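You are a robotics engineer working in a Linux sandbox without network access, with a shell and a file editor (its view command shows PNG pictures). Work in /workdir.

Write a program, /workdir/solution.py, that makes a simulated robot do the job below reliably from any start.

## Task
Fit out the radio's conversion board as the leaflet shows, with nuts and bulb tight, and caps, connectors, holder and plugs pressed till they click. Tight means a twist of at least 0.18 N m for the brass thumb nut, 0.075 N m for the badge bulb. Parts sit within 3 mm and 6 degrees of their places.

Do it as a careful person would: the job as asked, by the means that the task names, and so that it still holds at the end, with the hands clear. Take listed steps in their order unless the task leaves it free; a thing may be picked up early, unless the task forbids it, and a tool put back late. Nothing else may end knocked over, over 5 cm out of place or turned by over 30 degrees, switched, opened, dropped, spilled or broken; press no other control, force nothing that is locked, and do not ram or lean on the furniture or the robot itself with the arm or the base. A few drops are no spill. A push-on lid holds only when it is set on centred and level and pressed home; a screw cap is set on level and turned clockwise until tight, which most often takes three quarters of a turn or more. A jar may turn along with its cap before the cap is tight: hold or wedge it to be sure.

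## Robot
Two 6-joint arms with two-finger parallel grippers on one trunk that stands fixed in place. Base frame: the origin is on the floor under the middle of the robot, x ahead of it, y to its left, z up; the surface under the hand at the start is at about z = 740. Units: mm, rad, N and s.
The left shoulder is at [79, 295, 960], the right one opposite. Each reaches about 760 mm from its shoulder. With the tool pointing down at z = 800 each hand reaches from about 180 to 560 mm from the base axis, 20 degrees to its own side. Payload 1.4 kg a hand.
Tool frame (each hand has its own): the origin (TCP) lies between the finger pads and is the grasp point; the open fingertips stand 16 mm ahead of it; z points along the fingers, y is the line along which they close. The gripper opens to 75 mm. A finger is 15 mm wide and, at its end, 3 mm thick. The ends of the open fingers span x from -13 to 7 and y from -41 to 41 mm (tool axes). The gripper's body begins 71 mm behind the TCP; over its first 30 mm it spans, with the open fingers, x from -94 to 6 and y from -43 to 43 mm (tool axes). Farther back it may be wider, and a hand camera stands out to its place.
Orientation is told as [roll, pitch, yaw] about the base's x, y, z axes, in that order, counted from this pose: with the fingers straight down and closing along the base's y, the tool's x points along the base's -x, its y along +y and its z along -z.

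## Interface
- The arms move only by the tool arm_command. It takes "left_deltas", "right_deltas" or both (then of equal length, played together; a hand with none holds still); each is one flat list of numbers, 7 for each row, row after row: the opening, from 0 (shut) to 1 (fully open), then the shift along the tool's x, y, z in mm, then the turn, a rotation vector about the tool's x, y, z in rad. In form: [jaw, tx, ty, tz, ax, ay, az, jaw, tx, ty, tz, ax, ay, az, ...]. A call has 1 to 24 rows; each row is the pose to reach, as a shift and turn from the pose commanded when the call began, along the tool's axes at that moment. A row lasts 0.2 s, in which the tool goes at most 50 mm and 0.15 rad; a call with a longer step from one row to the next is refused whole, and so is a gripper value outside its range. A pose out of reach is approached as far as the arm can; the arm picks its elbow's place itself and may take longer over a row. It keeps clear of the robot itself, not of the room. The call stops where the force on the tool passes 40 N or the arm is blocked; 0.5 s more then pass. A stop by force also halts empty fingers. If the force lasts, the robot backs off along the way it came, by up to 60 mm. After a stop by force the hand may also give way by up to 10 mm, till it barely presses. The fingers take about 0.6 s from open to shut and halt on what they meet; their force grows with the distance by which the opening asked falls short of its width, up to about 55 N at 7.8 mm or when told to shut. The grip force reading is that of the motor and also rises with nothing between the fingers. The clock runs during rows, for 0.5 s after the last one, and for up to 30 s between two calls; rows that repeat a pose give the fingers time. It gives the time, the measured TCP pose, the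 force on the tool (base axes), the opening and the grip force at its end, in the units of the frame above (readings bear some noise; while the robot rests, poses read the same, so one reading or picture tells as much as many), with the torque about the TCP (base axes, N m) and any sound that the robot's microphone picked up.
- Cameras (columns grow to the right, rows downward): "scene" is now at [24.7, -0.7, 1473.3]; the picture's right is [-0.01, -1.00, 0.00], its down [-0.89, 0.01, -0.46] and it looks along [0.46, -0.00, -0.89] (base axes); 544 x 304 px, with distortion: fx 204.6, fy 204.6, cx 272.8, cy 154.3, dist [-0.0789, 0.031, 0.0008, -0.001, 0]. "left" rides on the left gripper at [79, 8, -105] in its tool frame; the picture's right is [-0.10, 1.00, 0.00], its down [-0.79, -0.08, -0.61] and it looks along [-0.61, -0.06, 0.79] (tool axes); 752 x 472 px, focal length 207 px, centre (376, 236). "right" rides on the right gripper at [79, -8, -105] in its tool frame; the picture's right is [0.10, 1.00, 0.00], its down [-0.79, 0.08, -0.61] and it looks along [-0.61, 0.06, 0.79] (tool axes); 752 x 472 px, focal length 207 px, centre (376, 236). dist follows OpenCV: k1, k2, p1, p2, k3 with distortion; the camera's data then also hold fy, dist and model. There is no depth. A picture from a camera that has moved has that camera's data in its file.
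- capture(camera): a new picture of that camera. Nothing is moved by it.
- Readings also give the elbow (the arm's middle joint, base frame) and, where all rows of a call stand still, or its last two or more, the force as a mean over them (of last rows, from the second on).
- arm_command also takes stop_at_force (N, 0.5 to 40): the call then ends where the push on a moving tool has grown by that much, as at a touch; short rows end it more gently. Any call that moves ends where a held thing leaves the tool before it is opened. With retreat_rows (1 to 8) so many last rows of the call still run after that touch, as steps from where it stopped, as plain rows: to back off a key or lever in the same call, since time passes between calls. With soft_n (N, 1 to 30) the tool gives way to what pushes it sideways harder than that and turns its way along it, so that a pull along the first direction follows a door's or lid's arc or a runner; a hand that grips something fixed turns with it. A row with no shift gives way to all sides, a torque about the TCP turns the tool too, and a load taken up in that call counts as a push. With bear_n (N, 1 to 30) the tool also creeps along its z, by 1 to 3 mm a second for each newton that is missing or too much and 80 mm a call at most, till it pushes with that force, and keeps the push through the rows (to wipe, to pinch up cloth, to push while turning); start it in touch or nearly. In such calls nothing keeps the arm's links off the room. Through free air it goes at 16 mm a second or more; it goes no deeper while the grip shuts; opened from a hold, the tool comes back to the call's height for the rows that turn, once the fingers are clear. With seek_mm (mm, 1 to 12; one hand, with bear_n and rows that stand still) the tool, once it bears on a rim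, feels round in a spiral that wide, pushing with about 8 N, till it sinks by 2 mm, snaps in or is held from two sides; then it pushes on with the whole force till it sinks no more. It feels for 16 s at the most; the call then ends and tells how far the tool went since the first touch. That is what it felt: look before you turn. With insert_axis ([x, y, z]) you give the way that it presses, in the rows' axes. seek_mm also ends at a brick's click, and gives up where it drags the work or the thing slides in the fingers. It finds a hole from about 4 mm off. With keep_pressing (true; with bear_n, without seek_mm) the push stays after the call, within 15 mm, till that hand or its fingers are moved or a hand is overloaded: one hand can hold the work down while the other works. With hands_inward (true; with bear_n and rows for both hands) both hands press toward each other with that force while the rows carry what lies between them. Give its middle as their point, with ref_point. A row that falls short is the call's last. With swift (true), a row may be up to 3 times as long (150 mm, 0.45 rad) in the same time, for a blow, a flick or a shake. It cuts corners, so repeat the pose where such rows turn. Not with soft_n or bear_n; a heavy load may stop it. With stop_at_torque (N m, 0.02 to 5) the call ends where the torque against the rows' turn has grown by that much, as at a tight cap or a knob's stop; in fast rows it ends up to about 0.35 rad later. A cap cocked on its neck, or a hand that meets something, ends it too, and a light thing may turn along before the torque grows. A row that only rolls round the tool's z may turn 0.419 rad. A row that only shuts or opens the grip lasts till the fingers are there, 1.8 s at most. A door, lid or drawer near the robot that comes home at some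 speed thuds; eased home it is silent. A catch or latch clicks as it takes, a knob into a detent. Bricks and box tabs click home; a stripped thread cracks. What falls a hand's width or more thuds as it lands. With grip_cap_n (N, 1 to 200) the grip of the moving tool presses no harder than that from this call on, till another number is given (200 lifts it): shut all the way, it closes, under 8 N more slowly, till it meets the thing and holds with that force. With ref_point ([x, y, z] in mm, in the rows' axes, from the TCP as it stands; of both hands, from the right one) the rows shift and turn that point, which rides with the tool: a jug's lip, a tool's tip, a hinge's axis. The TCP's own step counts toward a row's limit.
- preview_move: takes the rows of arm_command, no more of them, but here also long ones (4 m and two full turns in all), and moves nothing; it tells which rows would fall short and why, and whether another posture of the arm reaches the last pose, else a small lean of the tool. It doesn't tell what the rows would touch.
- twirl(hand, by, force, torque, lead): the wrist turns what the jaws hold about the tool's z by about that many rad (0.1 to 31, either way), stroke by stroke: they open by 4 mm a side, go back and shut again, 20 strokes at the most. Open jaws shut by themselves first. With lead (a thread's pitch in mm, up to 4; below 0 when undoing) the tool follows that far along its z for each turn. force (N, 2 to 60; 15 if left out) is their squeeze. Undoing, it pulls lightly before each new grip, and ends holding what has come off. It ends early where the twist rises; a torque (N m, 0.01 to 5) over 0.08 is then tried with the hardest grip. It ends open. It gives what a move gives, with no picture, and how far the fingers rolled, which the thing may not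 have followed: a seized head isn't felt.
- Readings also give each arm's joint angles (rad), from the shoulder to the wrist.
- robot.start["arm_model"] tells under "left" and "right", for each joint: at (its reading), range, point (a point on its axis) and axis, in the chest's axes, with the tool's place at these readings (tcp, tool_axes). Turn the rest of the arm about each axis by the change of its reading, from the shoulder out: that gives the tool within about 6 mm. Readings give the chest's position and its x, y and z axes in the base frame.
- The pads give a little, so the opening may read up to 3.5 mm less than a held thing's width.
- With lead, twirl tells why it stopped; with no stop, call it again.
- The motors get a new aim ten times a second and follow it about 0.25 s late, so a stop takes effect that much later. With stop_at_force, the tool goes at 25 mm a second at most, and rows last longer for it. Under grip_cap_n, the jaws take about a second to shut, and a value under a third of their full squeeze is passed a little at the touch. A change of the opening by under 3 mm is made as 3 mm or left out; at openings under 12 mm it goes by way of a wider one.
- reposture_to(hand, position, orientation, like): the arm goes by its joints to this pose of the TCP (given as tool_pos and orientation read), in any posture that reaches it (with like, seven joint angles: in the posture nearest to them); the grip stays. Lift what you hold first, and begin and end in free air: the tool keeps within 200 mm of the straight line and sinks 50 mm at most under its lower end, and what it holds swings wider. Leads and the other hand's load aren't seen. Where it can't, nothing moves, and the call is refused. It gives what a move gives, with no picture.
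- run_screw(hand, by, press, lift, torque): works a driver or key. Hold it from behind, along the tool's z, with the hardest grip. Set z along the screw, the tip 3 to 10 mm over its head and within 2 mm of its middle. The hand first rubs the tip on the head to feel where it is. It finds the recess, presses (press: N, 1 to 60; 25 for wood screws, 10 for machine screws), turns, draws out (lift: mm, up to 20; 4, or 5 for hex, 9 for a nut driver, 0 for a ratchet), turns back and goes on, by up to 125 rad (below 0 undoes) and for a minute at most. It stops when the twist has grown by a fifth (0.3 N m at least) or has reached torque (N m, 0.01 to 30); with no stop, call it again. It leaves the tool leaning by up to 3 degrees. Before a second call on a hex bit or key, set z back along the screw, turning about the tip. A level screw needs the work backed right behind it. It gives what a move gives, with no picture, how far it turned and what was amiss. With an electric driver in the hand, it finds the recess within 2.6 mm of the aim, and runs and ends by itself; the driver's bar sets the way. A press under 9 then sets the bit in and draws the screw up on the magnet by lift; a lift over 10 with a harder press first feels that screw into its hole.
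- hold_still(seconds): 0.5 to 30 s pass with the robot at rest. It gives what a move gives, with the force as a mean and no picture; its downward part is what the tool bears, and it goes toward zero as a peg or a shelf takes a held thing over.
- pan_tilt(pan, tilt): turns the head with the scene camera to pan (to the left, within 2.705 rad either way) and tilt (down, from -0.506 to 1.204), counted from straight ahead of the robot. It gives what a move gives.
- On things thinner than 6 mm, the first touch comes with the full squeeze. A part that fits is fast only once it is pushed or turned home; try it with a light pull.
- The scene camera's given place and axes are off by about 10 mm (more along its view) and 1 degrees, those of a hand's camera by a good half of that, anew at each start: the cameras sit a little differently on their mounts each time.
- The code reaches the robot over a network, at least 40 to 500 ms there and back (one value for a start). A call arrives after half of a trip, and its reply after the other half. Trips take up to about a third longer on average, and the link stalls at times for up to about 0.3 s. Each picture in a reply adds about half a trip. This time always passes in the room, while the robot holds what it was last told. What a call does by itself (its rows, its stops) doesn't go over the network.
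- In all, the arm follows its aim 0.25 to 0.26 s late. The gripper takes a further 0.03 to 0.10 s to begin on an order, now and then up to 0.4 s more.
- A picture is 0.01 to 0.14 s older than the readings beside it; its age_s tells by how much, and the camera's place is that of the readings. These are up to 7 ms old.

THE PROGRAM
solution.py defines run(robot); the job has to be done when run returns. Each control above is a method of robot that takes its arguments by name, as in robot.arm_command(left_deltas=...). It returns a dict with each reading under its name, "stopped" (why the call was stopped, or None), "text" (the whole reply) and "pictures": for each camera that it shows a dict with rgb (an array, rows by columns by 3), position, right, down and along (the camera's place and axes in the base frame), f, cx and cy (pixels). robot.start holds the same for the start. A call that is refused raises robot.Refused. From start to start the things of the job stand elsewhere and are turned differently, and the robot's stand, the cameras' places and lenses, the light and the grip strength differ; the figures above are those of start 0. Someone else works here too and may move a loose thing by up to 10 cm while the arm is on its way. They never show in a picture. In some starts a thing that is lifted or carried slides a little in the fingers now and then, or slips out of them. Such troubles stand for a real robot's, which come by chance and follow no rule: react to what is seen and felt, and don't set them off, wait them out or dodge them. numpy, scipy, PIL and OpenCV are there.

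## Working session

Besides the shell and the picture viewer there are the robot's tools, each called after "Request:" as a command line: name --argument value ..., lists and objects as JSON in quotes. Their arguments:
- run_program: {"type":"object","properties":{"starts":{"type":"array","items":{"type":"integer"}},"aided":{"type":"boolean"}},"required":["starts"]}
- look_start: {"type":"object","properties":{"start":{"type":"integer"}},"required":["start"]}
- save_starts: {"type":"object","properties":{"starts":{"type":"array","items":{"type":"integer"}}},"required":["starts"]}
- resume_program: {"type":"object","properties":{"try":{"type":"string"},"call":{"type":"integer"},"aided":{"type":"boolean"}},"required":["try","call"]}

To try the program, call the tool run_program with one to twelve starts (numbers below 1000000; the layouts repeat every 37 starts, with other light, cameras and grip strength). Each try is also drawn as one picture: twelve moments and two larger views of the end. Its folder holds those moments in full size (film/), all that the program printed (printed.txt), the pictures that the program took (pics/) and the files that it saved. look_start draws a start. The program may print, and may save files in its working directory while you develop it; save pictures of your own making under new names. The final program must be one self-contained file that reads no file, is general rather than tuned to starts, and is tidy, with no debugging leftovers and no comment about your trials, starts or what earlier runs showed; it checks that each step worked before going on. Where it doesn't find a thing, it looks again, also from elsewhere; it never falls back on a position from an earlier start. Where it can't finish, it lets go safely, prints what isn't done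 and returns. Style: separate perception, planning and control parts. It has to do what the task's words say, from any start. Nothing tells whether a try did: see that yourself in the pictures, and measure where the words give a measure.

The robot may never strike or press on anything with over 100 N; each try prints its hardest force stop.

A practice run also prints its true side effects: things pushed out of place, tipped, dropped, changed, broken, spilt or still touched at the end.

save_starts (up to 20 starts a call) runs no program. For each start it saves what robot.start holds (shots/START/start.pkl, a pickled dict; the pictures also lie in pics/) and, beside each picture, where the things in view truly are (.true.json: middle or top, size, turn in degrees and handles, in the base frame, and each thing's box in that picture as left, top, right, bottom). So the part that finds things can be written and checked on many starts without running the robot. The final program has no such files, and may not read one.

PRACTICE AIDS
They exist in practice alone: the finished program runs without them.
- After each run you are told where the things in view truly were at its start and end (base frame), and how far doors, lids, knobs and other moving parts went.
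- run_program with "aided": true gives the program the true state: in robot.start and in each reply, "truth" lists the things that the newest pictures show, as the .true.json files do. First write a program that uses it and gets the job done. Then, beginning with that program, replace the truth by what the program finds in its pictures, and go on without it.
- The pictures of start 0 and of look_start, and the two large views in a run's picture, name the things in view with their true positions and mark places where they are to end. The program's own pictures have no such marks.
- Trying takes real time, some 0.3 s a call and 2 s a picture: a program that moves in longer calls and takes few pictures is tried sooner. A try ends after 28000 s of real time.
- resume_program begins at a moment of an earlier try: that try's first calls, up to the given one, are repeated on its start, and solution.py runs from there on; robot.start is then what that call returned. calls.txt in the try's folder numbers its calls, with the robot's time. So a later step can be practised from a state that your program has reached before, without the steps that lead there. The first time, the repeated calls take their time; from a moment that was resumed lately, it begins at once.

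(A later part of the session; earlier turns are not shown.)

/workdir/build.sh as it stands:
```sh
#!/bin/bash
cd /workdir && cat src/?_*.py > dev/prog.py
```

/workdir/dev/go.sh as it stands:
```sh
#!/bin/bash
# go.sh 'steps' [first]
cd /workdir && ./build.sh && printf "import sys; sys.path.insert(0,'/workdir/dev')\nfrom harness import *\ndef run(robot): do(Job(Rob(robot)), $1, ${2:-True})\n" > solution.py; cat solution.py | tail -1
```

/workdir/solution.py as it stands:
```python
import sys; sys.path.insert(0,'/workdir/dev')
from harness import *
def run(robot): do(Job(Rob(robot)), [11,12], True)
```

```bash
cd /workdir && cat src/h_skills.py src/i_job.py
```

```text
# ======================================================================================
# Control: handling parts
# ======================================================================================

class Fitter:
    """Looks, picks, lays, sets in, presses and screws with either hand."""
    PECKS = 8

    def __init__(self, robot):
        self.robot, self.scene = robot, Scene(robot.start)
        self.planner = Planner(self.scene)
        self.hands = {arm: Hand(robot, self.scene, arm) for arm in self.scene.arms.values()}
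        self.finger_views = dict.fromkeys(self.hands, 0)

    # ---- travelling and looking

    def park(self, hand):
        if not hand.parked:
            hand.jaw = 1.0
            hand.follow(self.planner.path(hand.arm, hand.parking, hand.balls))
            hand.parked = True

    def travel(self, hand, target):
        for other in self.hands.values():
            if other is not hand:
                self.park(other)
        if hand.held and hand.held.kind is SUPPLY and (way := self.planner.hoist(hand.arm, target, hand.balls, hand.held)):
            hand.follow(way, 0.5)
        hand.follow(self.planner.path(hand.arm, target, hand.balls))

    def come_over(self, hand, target):
        """Goes to target(), a pose on the board, after a look from above the board's fittings."""
        for _ in range(3):
            meant = target()
            self.travel(hand, self.planner.raised(hand.arm, meant, hand.balls, TABLE + STUD_TOP + 10))
            view = hand.look()
            seen = self.scene.track_board(view)
            if hand.held:
                self.scene.track_held(view, hand.held)
            if seen is False:
                raise Trouble("the board is not where it was")
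            if norm(target()[:3, 3] - meant[:3, 3]) < 8:
                return hand.glide(target(), 0.4)
        raise Trouble("the board does not keep still")

    def observe(self, point, distance, arm=None, sight=-UP):
        arm, tool = self.planner.viewpoint(point, distance, arm, sight)
        hand = self.hands[arm]
        hand.jaw = 1.0
        self.travel(hand, tool)
        view = hand.look()
        if self.finger_views[arm] < 4:
            self.finger_views[arm] += bool(self.scene.track_fingers(view))
        return view

    def views_of(self, thing):
        """Pictures of a thing: first from where a hand is, then from two sides."""
        hand = min(self.hands.values(), key=lambda h: norm(h.arm.pose[:3, 3] - thing.middle))
        yield hand.look()
        for side in (1, -1):
            yield self.observe(thing.middle, 110 + 1.5 * thing.kind.radius, sight=unit(np.array([0.3, 0.5 * side, -1])))

    def find_board(self):
        for hand in self.hands.values():
            if self.scene.board.known:
                self.park(hand)
            else:
                hand.follow([hand.arm.reach(hand.parking)[0]])
                hand.parked = True
        for pan, tilt in ((0, 1.0), (0.15, 0.85), (-0.15, 1.15)):
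            self.robot.pan_tilt(pan=pan, tilt=tilt)
            if self.scene.overview(self.robot.capture(camera="scene")["pictures"]["scene"]):
                return
        raise Trouble("the board is not to be seen")

    def regain_board(self):
        """Looks for the board from above after it was missed, in the end with the head camera."""
        for side in (1, -1):
            sight = unit(np.array([0.35, 0.5 * side, -1]))
            if self.scene.track_board(self.observe(self.scene.board.middle, 290, sight=sight)):
                return
        self.find_board()

    def _outlooks(self, arm):
        return self.scene.board.pose[:3, 3] + np.array(
            [(-130, 100, 0), (-90, 280, 0), (80, 280, 0), (-60, 400, 0)]) * (1, arm.side, 1)

    def explore(self):
        """Looks over the board and the whole mat with both hands."""
        scene = self.scene
        for arm in self.hands:
            for attempt in range(5):
                sight = unit(np.array([0.35, 0.5 * arm.side * (-1) ** attempt, -1]))
                if scene.track_board(self.observe(scene.board.middle, 270, arm, sight)) and attempt:
                    break
            for point in self._outlooks(arm):
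                scene.survey(self.observe(point, 270, arm))

    def search(self, kind, near):
        """Looks from `near` outward till a loose thing of the kind is found."""
        around = near * (1, 1, 0) + TABLE * UP + np.array([(0, 0, 0), (-70, 0, 0), (40, 70, 0), (40, -70, 0)])
        farther = np.vstack([*map(self._outlooks, self.hands), self.scene.board.pose[:3, 3]])
        for point in [*around, *sorted(farther, key=lambda p: norm(p - near))]:
            with suppress(Trouble):
                self.scene.survey(self.observe(point, 180 if norm(point - near) < 100 else 250))
            if self.scene.loose(kind):
                return
        raise Trouble(f"no {kind.name} is to be found")

    def inspect(self, thing):
        """Takes a close look from above, to be sure which way round a small part lies."""
        for distance in (100, 85):
            if thing.known and thing.grain > 0.62:
                self.scene.survey(self.observe(thing.middle, distance), 1.0)
        if not thing.known:
            raise Trouble(f"the {thing.kind.name} is not where it was")

    # ---- taking and leaving

    def pick(self, thing, leg):
        scene, hand, kind = self.scene, self.hands[leg.arm], thing.kind

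        def grasp():
            return aligned(kind, squared(thing), leg.start) @ leg.approach

        hand.jaw = min(leg.gap / FULL_GAP, 1.0)
        self.travel(hand, shifted(grasp(), 30 * UP))
        view = hand.look()
        scene.track_around(view, thing)
        if not (scene.track(view, thing, 0.5, 0.6, 12) or scene.track(view, thing, 3)):
            thing.known = False
            scene.survey(view)
            raise Trouble(f"the {kind.name} is not where it was")
        if not self.planner.can_take(hand.arm, grasp(), leg.gap, thing):
            raise Trouble(f"the {kind.name} cannot be taken as planned")
        hand.glide(shifted(grasp(), 16 * UP))
        hand.glide(shifted(grasp(), 0.5 * UP), 0.25)
        view = hand.look()
        scene.track_around(view, thing)
        scene.track(view, thing, 0.2)
        hand.settle(grasp(), tolerance=1.4)
        if hand.bears:
            raise Trouble(f"the fingers do not get down round the {kind.name}")
        hand.close(kind.squeeze)
        leg.start = aligned(kind, squared(thing), leg.start)
        scene.mat |= scene.footprint(thing, 10)
        self._take_hold(hand, thing, leg)
        hand.rise(25)
        if not hand.grips(leg.width):
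            raise Trouble(f"the {kind.name} is not held right")
        scene.track_held(hand.look(), thing)
        return hand

    @staticmethod
    def _take_hold(hand, thing, leg):
        """Follows how the closing fingers have turned and centred a part."""
        tool, pinched = hand.arm.pose, leg.grasp is None
        if pinched:
            leg.width = hand.arm.gap + 1
            leg.grasp = inv(in_line(thing.kind, leg.start, leg.start @ leg.approach, hand.arm.gap)) @ leg.start @ leg.approach
        turn = leg.approach @ inv(leg.grasp)
        thing.local = leg.start @ turn @ inv(leg.start) @ thing.pose
        thing.hand_to(hand.arm)
        hand.held, hand.leg = thing, leg
        slack = 0.4 + 5 * norm(untwist(turn)[3:])
        thing.loosen([slack, 3, slack, 5 * DEG, (0.6 + slack) * DEG, 5 * DEG], tool[:3, :3])
        thing.constrain(tool @ inv(leg.grasp), [99, 0.1, 99, 0.4 * DEG, 99, 0.4 * DEG], tool[:3, :3], hand.arm)
        if pinched:
            thing.loosen([3, 3, 1, 3 * DEG, 3 * DEG, 10 * DEG])

    @staticmethod
    def let_go(hand, host=None):
        hand.held.hand_to(host)
        hand.held = None
        hand.open(hand.arm.gap + RELEASE_PLAY + 1.5)
        hand.withdraw()

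    def lay(self, hand, where=None):
        """Sets the held part down at a pose on the mat, and sees how it comes to rest."""
        scene, thing = self.scene, hand.held
        if where is None:
            where = self.planner.resting_place(thing, hand.leg)

        def tool(height):
            level = where @ hand.leg.grasp
            part = level @ thing.local
            M = shifted(level, apply(where, thing.kind.middle) - apply(part, thing.kind.middle))
            under = min(apply(M @ thing.local, thing.kind.corners)[:, 2].min(), lowest(M, gripper_balls(hand.arm.gap)))
            return shifted(M, (height + scene.floor_under(M[:3, 3]) - under) * UP)

        self.travel(hand, tool(20))
        view = hand.look()
        scene.track_board(view)
        if not hand.grips(hand.arm.gap):
            raise Trouble(f"the {thing.kind.name} has slipped")
        scene.track_held(view, thing)
        hand.glide(tool(4), 0.25)
        hand.glide(tool(0.3), 0.1)
        self.let_go(hand)
        thing.put(settled(thing.kind, thing.pose, scene.floor_under(thing.middle)),
                  [3, 3, 0.2, 0.6 * DEG, 0.6 * DEG, 6 * DEG])
        view = hand.look()
        if not scene.track(view, thing):
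            thing.known = False
            scene.survey(view)

    def recover(self):
        """Gets both hands empty and clear, whatever went wrong."""
        self.planner.setbacks.append(max(self.hands.values(), key=lambda hand: not hand.parked).arm.pose)
        for hand in self.hands.values():
            if hand.held and hand.arm.gap > 4:
                with suppress(Trouble):
                    hand.rise(hand.held.kind.entry + 8, 0.2)
                    self.lay(hand)
            if hand.held:
                hand.held.forget()
                hand.held = None
            if not hand.parked:
                with suppress(Trouble):
                    hand.open(max(hand.arm.gap + RELEASE_PLAY, 20))
                    hand.glide(self.planner.raised(hand.arm, hand.arm.pose, hand.balls, TABLE + 50), 0.3)
        if self.scene.board_missed:
            with suppress(Trouble):
                self.regain_board()

    # ---- fitting

    def set_in(self, hand, place):
        """Lowers the held part into its place and lets go; tells whether it clicked. Where it
        lands on the rim, it is lifted and tried again where the opening most likely is."""
        thing, kind = hand.held, place.kind

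        def goal():
            return aligned(kind, place.pose, hand.leg.end) @ hand.leg.lean

        def tool(height, aside=(0, 0)):
            return shifted(goal(), (*aside, height)) @ inv(thing.local)

        def offset():
            return thing.pose[:3, 3] - goal()[:3, 3]

        self.come_over(hand, lambda: tool(kind.entry + 12))
        self._sight(hand, place)
        search = RimSearch(kind.capture, thing.doubt(place.host, thing.pose[:3, 3])[:2, :2])
        for _ in range(self.PECKS):
            if not self.planner.can_take(hand.arm, tool(kind.stop), hand.leg.width, thing):
                raise Trouble(f"the {kind.name} cannot be set in as it is held")
            hand.glide(tool(kind.entry + 3, search.aim), 0.15)
            self._sight(hand, place)
            hand.settle(tool(kind.entry + 3, search.aim), thing.local[:3, 3])
            clicks, tried = hand.clicks, offset()[:2]
            free_way = kind.entry - kind.stop
            hand.glide(tool(kind.entry - min(free_way + 2.5, 8), search.aim), 0.12, 0)
            if free_way < 3 or offset()[2] < kind.entry - min(5, 0.4 * kind.entry):
                if free_way > 7:
                    hand.glide(tool(kind.stop - 1.5, search.aim), 0.15, 0)
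                if kind.clicks and hand.clicks == clicks:
                    hand.press(thing.local[:3, 3], offset()[2] + 4)
                if hand.clicks == clicks:
                    self._sight(hand, place)
                inside = min(kind.entry - 2, 5) if kind.clicks else kind.stop + 0.3 * free_way + 1
                if hand.clicks > clicks or offset()[2] < inside:
                    place.part = thing
                    self.let_go(hand, place.host)
                    return hand.clicks > clicks
            search.missed(tried)
            hand.glide(tool(kind.entry + 7, search.aim), 0.2, 0)
        raise Trouble(f"the {kind.name} does not go in")

    def _sight(self, hand, place):
        """Sees where the held part and its place are."""
        scene, view = self.scene, hand.look()
        seen = scene.track_board(view)
        for thing in scene.things:
            if thing.parent is scene.board and (thing.kind is AMP or thing is place.host):
                seen = scene.track(view, thing, 0.15, 0.45, 16) or scene.track(view, thing, 1) or seen
        if seen is False:
            raise Trouble("the board is not where it was")
        if not hand.grips(hand.leg.width):
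            raise Trouble(f"the {place.kind.name} has slipped")
        scene.track_held(view, hand.held)

    def press_home(self, place, force):
        """Presses a part that stands in its place with the shut fingertips; True on a click."""
        thing = place.part
        arm, poke, point = self.planner.poke(thing, place.pose)
        hand = self.hands[arm]

        def tool(height):
            return shifted(place.pose @ poke, (thing.pose[2, 3] - place.pose[2, 3] + height) * UP)

        self.travel(hand, tool(30))
        hand.close(20)
        self.come_over(hand, lambda: tool(12))
        self.scene.track(hand.look(), thing)
        hand.settle(tool(4), point)
        clicks = hand.clicks
        hand.glide(tool(-2), 0.1, 0)
        clicked = hand.clicks > clicks or hand.press(point, place.kind.stop + 5, force)
        hand.rise(25)
        return clicked

    def screw(self, place, turns):
        """Turns a part clockwise, stroke by stroke; True if it is tight within so many turns."""
        scene, thing, thread = self.scene, place.part, place.kind.thread
        arm, stroke, width = self.planner.stroke(thing, place.pose)
        hand, sweep = self.hands[arm], (len(stroke) - 1) * STROKE_STEP / (2 * np.pi)

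        def tools(height=0.0):
            return shifted(place.pose @ stroke, (place.height + height) * UP)

        hand.jaw = (width + STROKE_PLAY) / FULL_GAP
        self.come_over(hand, lambda: tools(20)[0])
        goal, firmness, frictions = place.turns + turns, 0, []
        for n in count():
            if n % 4 == 0:
                scene.track_board(hand.look())
                hand.glide(tools(3 if n else 8)[0], 0.2)
                hand.settle(tools()[0], tolerance=1.4)
            hand.close(thread.squeeze)
            if not hand.grips(width):
                raise Trouble(f"the {thing.kind.name} is not between the fingers")
            push = thread.push * (place.height < thread.pitch)
            stopped = hand.trace(tools(-0.7)[1:], 0.4 if firmness else 1.0, push=push, stop_at_torque=thread.limit)
            reached = int(norm(tools()[:, :3, :3] - arm.pose[:3, :3], axis=(1, 2)).argmin())
            place.turns += sweep * reached / (len(stroke) - 1)
            hard = stopped and reached <= 2 or n > 0 and hand.moment[2] - np.mean(frictions) > thread.tight
            firmness = firmness + 1 + hard if stopped or hard else 0
            if push:
                hand.trace(tools()[reached:reached + 1], 0.5)
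            hand.open(width + STROKE_PLAY)
            if firmness >= 3 or place.turns >= goal and not firmness:
                hand.rise(25)
                return firmness >= 3
            hand.trace(tools()[reached::-1], 1.1)
            frictions.append(np.clip(-hand.moment[2], 0, 0.1))


# ======================================================================================
# The job
# ======================================================================================

@dataclass(eq=False)
class Place:
    """Where the leaflet wants a part: on the board, or on the part in another place."""
    kind: Kind
    on: object
    at: tuple
    part: Thing = None
    turns: float = 0.0      # how far the part has been screwed in
    fast: bool = False      # clicked home or screwed tight

    @property
    def host(self):
        return self.on.part if isinstance(self.on, Place) else self.on

    @property
    def pose(self):
        return self.host.pose @ pose(p=self.at)

    @property
    def height(self):
        """How far over its seat the part should stand by now."""
        thread = self.kind.thread
        return max(self.kind.stop - self.turns * thread.pitch, 0) if thread else 0.0

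    @property
    def done(self):
        return self.part is not None and (self.fast or not (self.kind.clicks or self.kind.thread))


def leaflet_steps(board):
    amp, holder = Place(AMP, board, (*AMP_AT, BOARD_TOP + 14)), Place(HOLDER, board, (*SEAT_AT, 16))
    posts = [AMP_AT + xy for xy in AMP_HOLES]
    return [*[Place(SPACER, board, (*xy, BOARD_TOP)) for xy in posts], amp,
            *[Place(CAP, board, (*xy, BOARD_TOP + 14 + PCB)) for xy in posts],
            *[Place(TERMINAL, amp, (*xy, PCB)) for xy in SOCKETS_AT],
            Place(SUPPLY, board, (*TRAY_AT, BOARD_TOP)), Place(BAR, board, (*TRAY_AT, BOARD_TOP + 32)),
            *[Place(NUT, board, (*xy, BOARD_TOP + 44)) for xy in STUDS_AT],
            Place(PLUG, amp, (*JACK_AT, 4)),
            *[Place(LEVER, board, (*xy, BOARD_TOP)) for xy in CLIPS_AT],
            holder, Place(BULB, holder, (0, 0, 27))]


class Job:
    """Works through the leaflet."""
    TRIES = 8

    def __init__(self, robot):
        self.fitter = Fitter(robot)
        self.scene, self.planner = self.fitter.scene, self.fitter.planner
        self.places = leaflet_steps(self.scene.board)

    def attempt(self, action, *args):
        """Does a step; after trouble, gets the hands clear and tries it another way."""
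        self.planner.setbacks.clear()
        for n in range(self.TRIES):
            try:
                return action(*args)
            except Trouble:
                self.fitter.recover()
                if n == self.TRIES - 1:
                    raise

    def choose(self, place):
        """A loose part for the place; it is looked for if none is known."""
        kind, scene = place.kind, self.scene
        if not scene.loose(kind):
            lost = [t.middle for t in scene.parts if t.kind is kind and not t.known]
            self.fitter.search(kind, scene.cord_end if kind is PLUG else [*lost, place.pose[:3, 3]][0])
        return min(scene.loose(kind),
                   key=lambda t: norm(t.middle - place.pose[:3, 3]) / 1000 + 2 * self.planner.blur(()))

    def plan(self, find_leg, thing, *goal):
        """A leg for the thing; if there seems to be none, its surroundings get a closer look."""
        try:
            return find_leg(thing, *goal)
        except Trouble:
            self.scene.survey(self.fitter.observe(thing.middle, 100 + thing.kind.radius))
            raise

    def gather(self):
        """Fetches forward the far parts behind the board, before its fittings bar the way."""
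        board = self.scene.board.pose[:3, 3]
        for thing in [t for t in self.scene.parts if t.loose and t.kind not in (SPACER, AMP, SUPPLY, STAND)]:
            far = min(norm((thing.middle - shoulder(side))[:2]) for side in (1, -1)) > 560
            if thing.loose and far and thing.middle[0] > board[0] + 60 and abs(thing.middle[1] - board[1]) < 170:
                self.fitter.lay(self.fitter.pick(thing, self.plan(self.planner.haul, thing)))

    def fetch(self, place):
        """Gives a hand that holds a part as the place needs it."""
        thing = self.choose(place)
        for _ in range(6):
            if thing.kind in (CAP, TERMINAL):
                self.fitter.inspect(thing)
            leg = self.plan(self.planner.next_leg, thing, place.pose)
            hand = self.fitter.pick(thing, leg)
            if leg.lean is not None:
                return hand
            self.fitter.lay(hand, leg.end)
            if not thing.loose:
                thing = self.choose(place)
        raise Trouble(f"the {place.kind.name} cannot be turned the right way")

    def confirm(self, place):
        """Checks by sight that the part stands in its place."""
        thing, kind, scene = place.part, place.kind, self.scene
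        for view in self.fitter.views_of(thing):
            scene.track_board(view)
            seat = shifted(aligned(kind, place.pose, thing.pose), place.height * UP)
            thing.put(seat, [1, 1, 2, DEG, DEG, DEG], place.host)
            seen = scene.track(view, thing, share=0.4)
            if seen and abs(thing.middle - apply(seat, kind.middle)).max() < 2.8 or place.fast:
                return
        place.part, place.turns = None, 0.0
        thing.forget()
        raise Trouble(f"the {kind.name} is not in its place")

    def fit(self, place):
        if place.part is None:
            place.fast = self.fitter.set_in(self.fetch(place), place)
        self.confirm(place)
        if place.kind.clicks and not place.fast:
            place.fast = any(self.fitter.press_home(place, force) for force in (28, 36))
        if place.kind.clicks and not place.fast:
            self.confirm(place)
            place.fast = place.part.pose[2, 3] < place.pose[2, 3] + 0.9
            if not place.fast:
                place.part.hand_to(None)
                place.part = None
                raise Trouble(f"the {place.kind.name} does not click")
        if not place.kind.thread:
            place.part.constrain(aligned(place.kind, place.pose, place.part.pose),
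                                 [0.7, 0.7, 0.1, 0.1 * DEG, 0.1 * DEG, DEG], against=place.host)

    def run_down(self, place):
        """Screws a nut down to just over the bar, which would tip if it were clamped at one end."""
        self.fitter.screw(place, (place.height - 1.3) / place.kind.thread.pitch)

    def tighten(self, place):
        place.fast = self.fitter.screw(place, place.height / place.kind.thread.pitch + 3)
        if not place.fast:
            raise Trouble(f"the {place.kind.name} does not get tight")

    def steps(self):
        nuts = [p for p in self.places if p.kind is NUT]
        for place in self.places:
            yield self.fit, place
            if place is nuts[0]:
                yield self.run_down, place
            elif place.kind.thread:
                yield self.tighten, place
            if place is nuts[1]:
                yield from ((self.tighten, nut) for nut in nuts)

    def run(self):
        try:
            self.attempt(self.fitter.find_board)
            self.attempt(self.fitter.explore)
            with suppress(Trouble):
                self.attempt(self.gather)
            for action, place in self.steps():
                self.attempt(action, place)
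        except Trouble as trouble:
            print(f"Stopped: {trouble}.")
        for hand in self.fitter.hands.values():
            with suppress(Trouble):
                self.fitter.park(hand)
        left = [place.kind.name for place in self.places if not place.done]
        print(f"Not done: {', '.join(left)}." if left else "The board is fitted out.")


def run(robot):
    Job(robot).run()
```

```bash
cd /workdir && cat dev/harness.py dev/su.sh dev/lg.sh dev/ms.sh
```

```text
"""dev wrapper: logging, checkpoints"""
import sys,os,time,pickle,inspect
sys.path.insert(0,'/workdir/dev')
import prog,pk
from prog import *
np.set_printoptions(precision=2,suppress=True,linewidth=200)
LOG=open('log.txt','w',buffering=1)
def log(*a): print(*a,file=LOG)
class Rob:
    IS_ROBOT=1
    def __init__(s,robot,n=0): s.r=robot; s.n=n; s.start=robot.start; s.Refused=robot.Refused; s.last=robot.start; s.recs=[]
    def __getattr__(s,name):
        def f(**kw):
            who=[fr.function for fr in inspect.stack(0)[1:11] if fr.function not in('_send','w','run','f','follow','trace','attempt','_listen','act')]
            try: r=getattr(s.r,name)(**kw)
            except s.Refused as e: s.n+=1; log(s.n,name,'REFUSED',e); raise
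            s.n+=1; s.last=r; h='left' if 'left_deltas' in kw or kw.get('hand')=='left' else 'right'
            if name in('arm_command','twirl'):
                extra=[l for l in r['text'].split('\n') if not l.startswith(('left_','right_','chest','head','clock','left joints','right joints'))]
                log(s.n,f"{r['clock']:.0f}s",h[0],'<'.join(who[:3]),len(kw.get(h+'_deltas',[]))//7,np.array(r[h+'_tool_pos']),'F',np.array(r.get(h+'_mean force',r[h+'_force'])),'M',np.array(r[h+'_moment']),'gap',r[h+'_finger_gap'],r[h+'_grip_force'],*extra)
            else: log(s.n,name,kw,'<'.join(who[1:4]))
            if 'truth' in r: s.truth=r['truth']
            return r
        return f
def wrap(cls,name,after):
    g=getattr(cls,name)
    def w(*a,**k):
        r=g(*a,**k); after(r,*a,**k); return r
    setattr(cls,name,w)
D=np.array([1,1,1,1/DEG,1/DEG,1/DEG])
_ms=Scene.measure
def measure(sc,v,t,*a,**k):
    f,ad=_ms(sc,v,t,*a,**k); fs=[fr.function for fr in inspect.stack(0)[1:4]]
    if not f or 'survey' in fs[:2] or '_settle' in fs or fs[1]=='track_around': return f,ad
    log('      fit',t.kind.name,f.count,f'{f.share:.2f} {f.surprise:.0f}',(f.move*D).round(1))
    def adopt():
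        if fs[0]=='track_held' and a and a[0][2]: log('      SLID'); STAT.append('~')
        return ad()
    return f,adopt
Scene.measure=measure
def _look(v,h):
    v.n=h.robot.n; h.robot.view=v
    os.makedirs('st',exist_ok=True)
    pickle.dump(dict(cam=v.camera,arm=h.arm.name,tool=h.arm.pose,gap=h.arm.gap,things=[(t.kind.name,t.pose,isinstance(t.parent,Arm)) for t in h.scene.things],f=v.f,c=v.centre),open(f'st/{v.n}.pkl','wb'))
    cv2.imwrite(f'st/{v.n}.jpg',(np.exp(v.log)-20).clip(0,255).astype('u1')[...,::-1],[cv2.IMWRITE_JPEG_QUALITY,97,cv2.IMWRITE_JPEG_SAMPLING_FACTOR,cv2.IMWRITE_JPEG_SAMPLING_FACTOR_444])
wrap(Hand,'look',_look)
def desc(T): return f'yaw {np.arctan2(-T[0,1],T[1,1])/DEG:.0f} tilt {tilt_of(T)/DEG:.0f}'
def _leg(l,j,f,t,*a,**k):
    if l.grasp is None: STAT.append('H'); return log('  LEG',t.kind.name,t.middle.round(),l.arm.name,desc(l.start@l.approach),'askew',l.gap)
    log('  LEG',t.kind.name,t.middle.round(),l.arm.name,desc(l.start@l.approach),'skew',(untwist(l.approach@inv(l.grasp))[3::2]/DEG).round(),'->',desc(l.end@l.grasp),'final lean %.2f'%l.lean[2,1] if l.lean is not None else l.end[:3,3].round(),'width',l.width)
wrap(Job,'plan',_leg)
wrap(Planner,'hoist',lambda r,*a: r and (log('   HOIST'),STAT.append('^')))
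def ck(job,rob): pk.save(job,f'ck{rob.n}.pkl'); log('CHECKPOINT',rob.n)
def resume(robot,path):
    rob=Rob(robot,int(path.split('ck')[-1].split('.')[0])); return pk.load('/workdir/runs/'+path,rob),rob


CUR=[None]
def where(place,th): return untwist(inv(aligned(th.kind,place.pose,th.pose))@th.pose)*D
def _wh(r,h,*a,**k):
    p=CUR[0]
    if p is not None and h.held is not None and h.held.kind is p.kind and norm(h.held.pose[:3,3]-p.pose[:3,3])<45: log('      at',where(p,h.held).round(1))
wrap(Hand,'_send',_wh)
wrap(Fitter,'_sight',lambda r,f,h,p: log('      seen',where(p,h.held).round(1),'slid',(untwist(h.held.local@h.leg.grasp,h.held.local[:3,3])*D)[[0,2,4]].round(1),'sd',np.sqrt(np.linalg.eigvalsh(h.held.doubt(p.host,h.held.pose[:3,3])[:2,:2])).round(1),tru(f.robot,f.scene,h.held)))
KEY={'spacer':'spacer','amplifier':'amplifier','cap':'cap','terminal block':'terminal','power supply':'supply','clamp bar':'bar','thumb nut':'nut','plug':'plug','lever connector':'lever','lamp holder':'holder','bulb':'bulb'}
def tru(rob,sc,th):
    T=getattr(rob,'__dict__').get('truth')
    if not T: return ''
    T=T if isinstance(T,list) else T.get('things',[])
    for b in T:
        if b['name']=='conversion board': rob.tb=b
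    b=rob.__dict__.get('tb'); c=[t for t in T if KEY[th.kind.name] in t['name']]
    if not b or not c: return 'truth -'
    B=pose(rot('z',b['yaw']*DEG),(*b['centre'][:2],740)); mine=inv(sc.board.pose)@th.pose; W=B@mine; m=apply(W,th.kind.middle)
    t=min(c,key=lambda t:norm(t['centre']-m)); dy=(t['yaw']-np.arctan2(W[1,0],W[0,0])/DEG+90)%180-90
    return f"TRUE-err {((t['centre']-m)@B[:3,:3]).round(1)} tilt {t['tilt']} ({np.arccos(min(W[2,2],1))/DEG:.0f})"+(f' dyaw {dy:.0f}' if th.kind.turns else '')
wrap(RimSearch,'missed',lambda r,s,at: (log('   MISSED',at,'next',s.aim),STAT.append('m')))
wrap(Job,'confirm',lambda r,j,p: log('   RESTS',where(p,p.part),tru(j.fitter.robot,j.scene,p.part)))
wrap(Planner,'stroke',lambda r,*a: log('  STROKE',r[0].name,len(r[1]),desc(a[2]@r[1][0])))
wrap(Fitter,'screw',lambda r,f,p,n: (log('   SCREWED',r,round(p.turns,2)),STAT.append(f'{p.turns:.2f}')))
wrap(Fitter,'press_home',lambda r,f,p,*a: (log('   POKED',r),STAT.append(f'poke{r:d}')))
wrap(Fitter,'lay',lambda *a: STAT.append('l'))
wrap(Fitter,'search',lambda *a: STAT.append('s'))
STAT=[]; SUM=open('sum.txt','w',buffering=1)
_att=Job.attempt
def attempt(job,action,*args):
    rob=job.fitter.robot; p=args[0] if args else None; CUR[0]=p; name=action.__name__+(f' {job.places.index(p)} {p.kind.name}' if p else ''); n0=rob.n; STAT.clear()
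    log('STEP',name)
    def act(*a):
        try: return action(*a)
        except Trouble as t: log('   TROUBLE',t); STAT.append(f'[{rob.n}: {str(t)[:70]}]'); raise
    try: return _att(job,act,*args)
    finally:
        print(name,n0,*STAT,file=SUM); ck(job,rob)
Job.attempt=attempt
def start(): return int(os.getcwd().split('start')[-1])
def do(job,which,first=True):
    try:
        if first: job.attempt(job.fitter.find_board); job.attempt(job.fitter.explore); print('missing',[k.name for k in job.scene.missing()],file=SUM)
        if first=='g':
            with suppress(Trouble): job.attempt(job.gather)
        dep={4:[0,1,2,3],5:[4],6:[4],7:[4],8:[4],9:[4],10:[4],12:[11],13:[12],14:[12],15:[4,11],19:[18]}; bad=set()
        for action,p in job.steps():
            i=job.places.index(p)
            if i in bad or bad&set(dep.get(i,[])): bad.add(i); continue
            if i in which and not (p.done and not p.kind.thread):
                try: job.attempt(action,p)
                except Trouble as t: print('FAILED',i,t); print('FAILED',i,file=SUM); bad.add(i)
    except Trouble as t: print('stopped',t)
    for h in job.fitter.hands.values(): job.fitter.park(h)
    print('cpu',round(time.process_time()),'calls',job.fitter.robot.n,'left',[i for i,p in enumerate(job.places) if not p.done and i in which],file=SUM)
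#!/bin/bash
# su.sh RUN : summaries without the uneventful lines
for d in $(ls -d /workdir/runs/$1_* | sort -t t -k3 -n); do echo "== ${d##*_}: $(grep -v -E '^(find_board|explore|missing \[\]|(gather|fit [0-9]+ [a-z ]+) [0-9]+( (l|H|~|m|poke1)){0,3}$|(tighten|run_down) [0-9]+ [a-z ]+ [0-9]+ [0-9.]+$)' $d/sum.txt | sed -E 's/^fit //; s/move stopped: stopped in row [0-9]+ \([a-z]+ hand\)//g; s/the (power supply|terminal block|lever connector|cap|spacer|amplifier|plug|bulb|lamp holder|thumb nut|clamp bar) //g' | cut -c1-${2:-230} | tr '\n' ';')"; done
#!/bin/bash
# lg.sh RUN from to : compact log between two call numbers
awk -v a=$2 -v b=$3 '/^[0-9]+ /{n=$1} n>=a&&n<=b' $(ls -d /workdir/runs/$1* | awk "{print length,\$0}" | sort -n | head -1 | cut -d" " -f2)/log.txt | grep -v "^[0-9]* capture" | sed -E 's/array\(//; s/ +/ /g; s/<fit\b//; s/<set_in//; s/, +/ /g; s/ M \[[^]]*\]/ /;s/\[ /[/g' | cut -c1-${4:-150}
#!/bin/bash
# ms.sh RUN from to : legs, sightings, contacts
awk -v a=$2 -v b=$3 '/^[0-9]+ /{n=$1; if($0!~/capture/) last=$0} n>=a&&n<=b { if(/LEG|TROUBLE|SLID|RESTS|POKED|STEP/) print n,$0; if(/seen/) seen=n" "$0; if(/   at /) at=$0; if(/MISSED|let_go/&&/MISSED|open</){ l=(/MISSED/)?last:prev; sub(/.*\] F/,"F",l); sub(/stops so.*/,"",l); print (/MISSED/?"MISS":"IN"),seen,"|",at,l } } /^[0-9]+ /{if($0!~/capture|open</) prev=$0}' $(ls -d /workdir/runs/$1* | awk "{print length,\$0}" | sort -n | head -1 | cut -d" " -f2)/log.txt | sed -E 's/ +/ /g; s/\[ /[/g; s/ sd \[[^]]*\]//' | cut -c1-${4:-210}
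```

```bash
cd /workdir && dev/go.sh '[11,12]'
```

```text
def run(robot): do(Job(Rob(robot)), [11,12], True)
```

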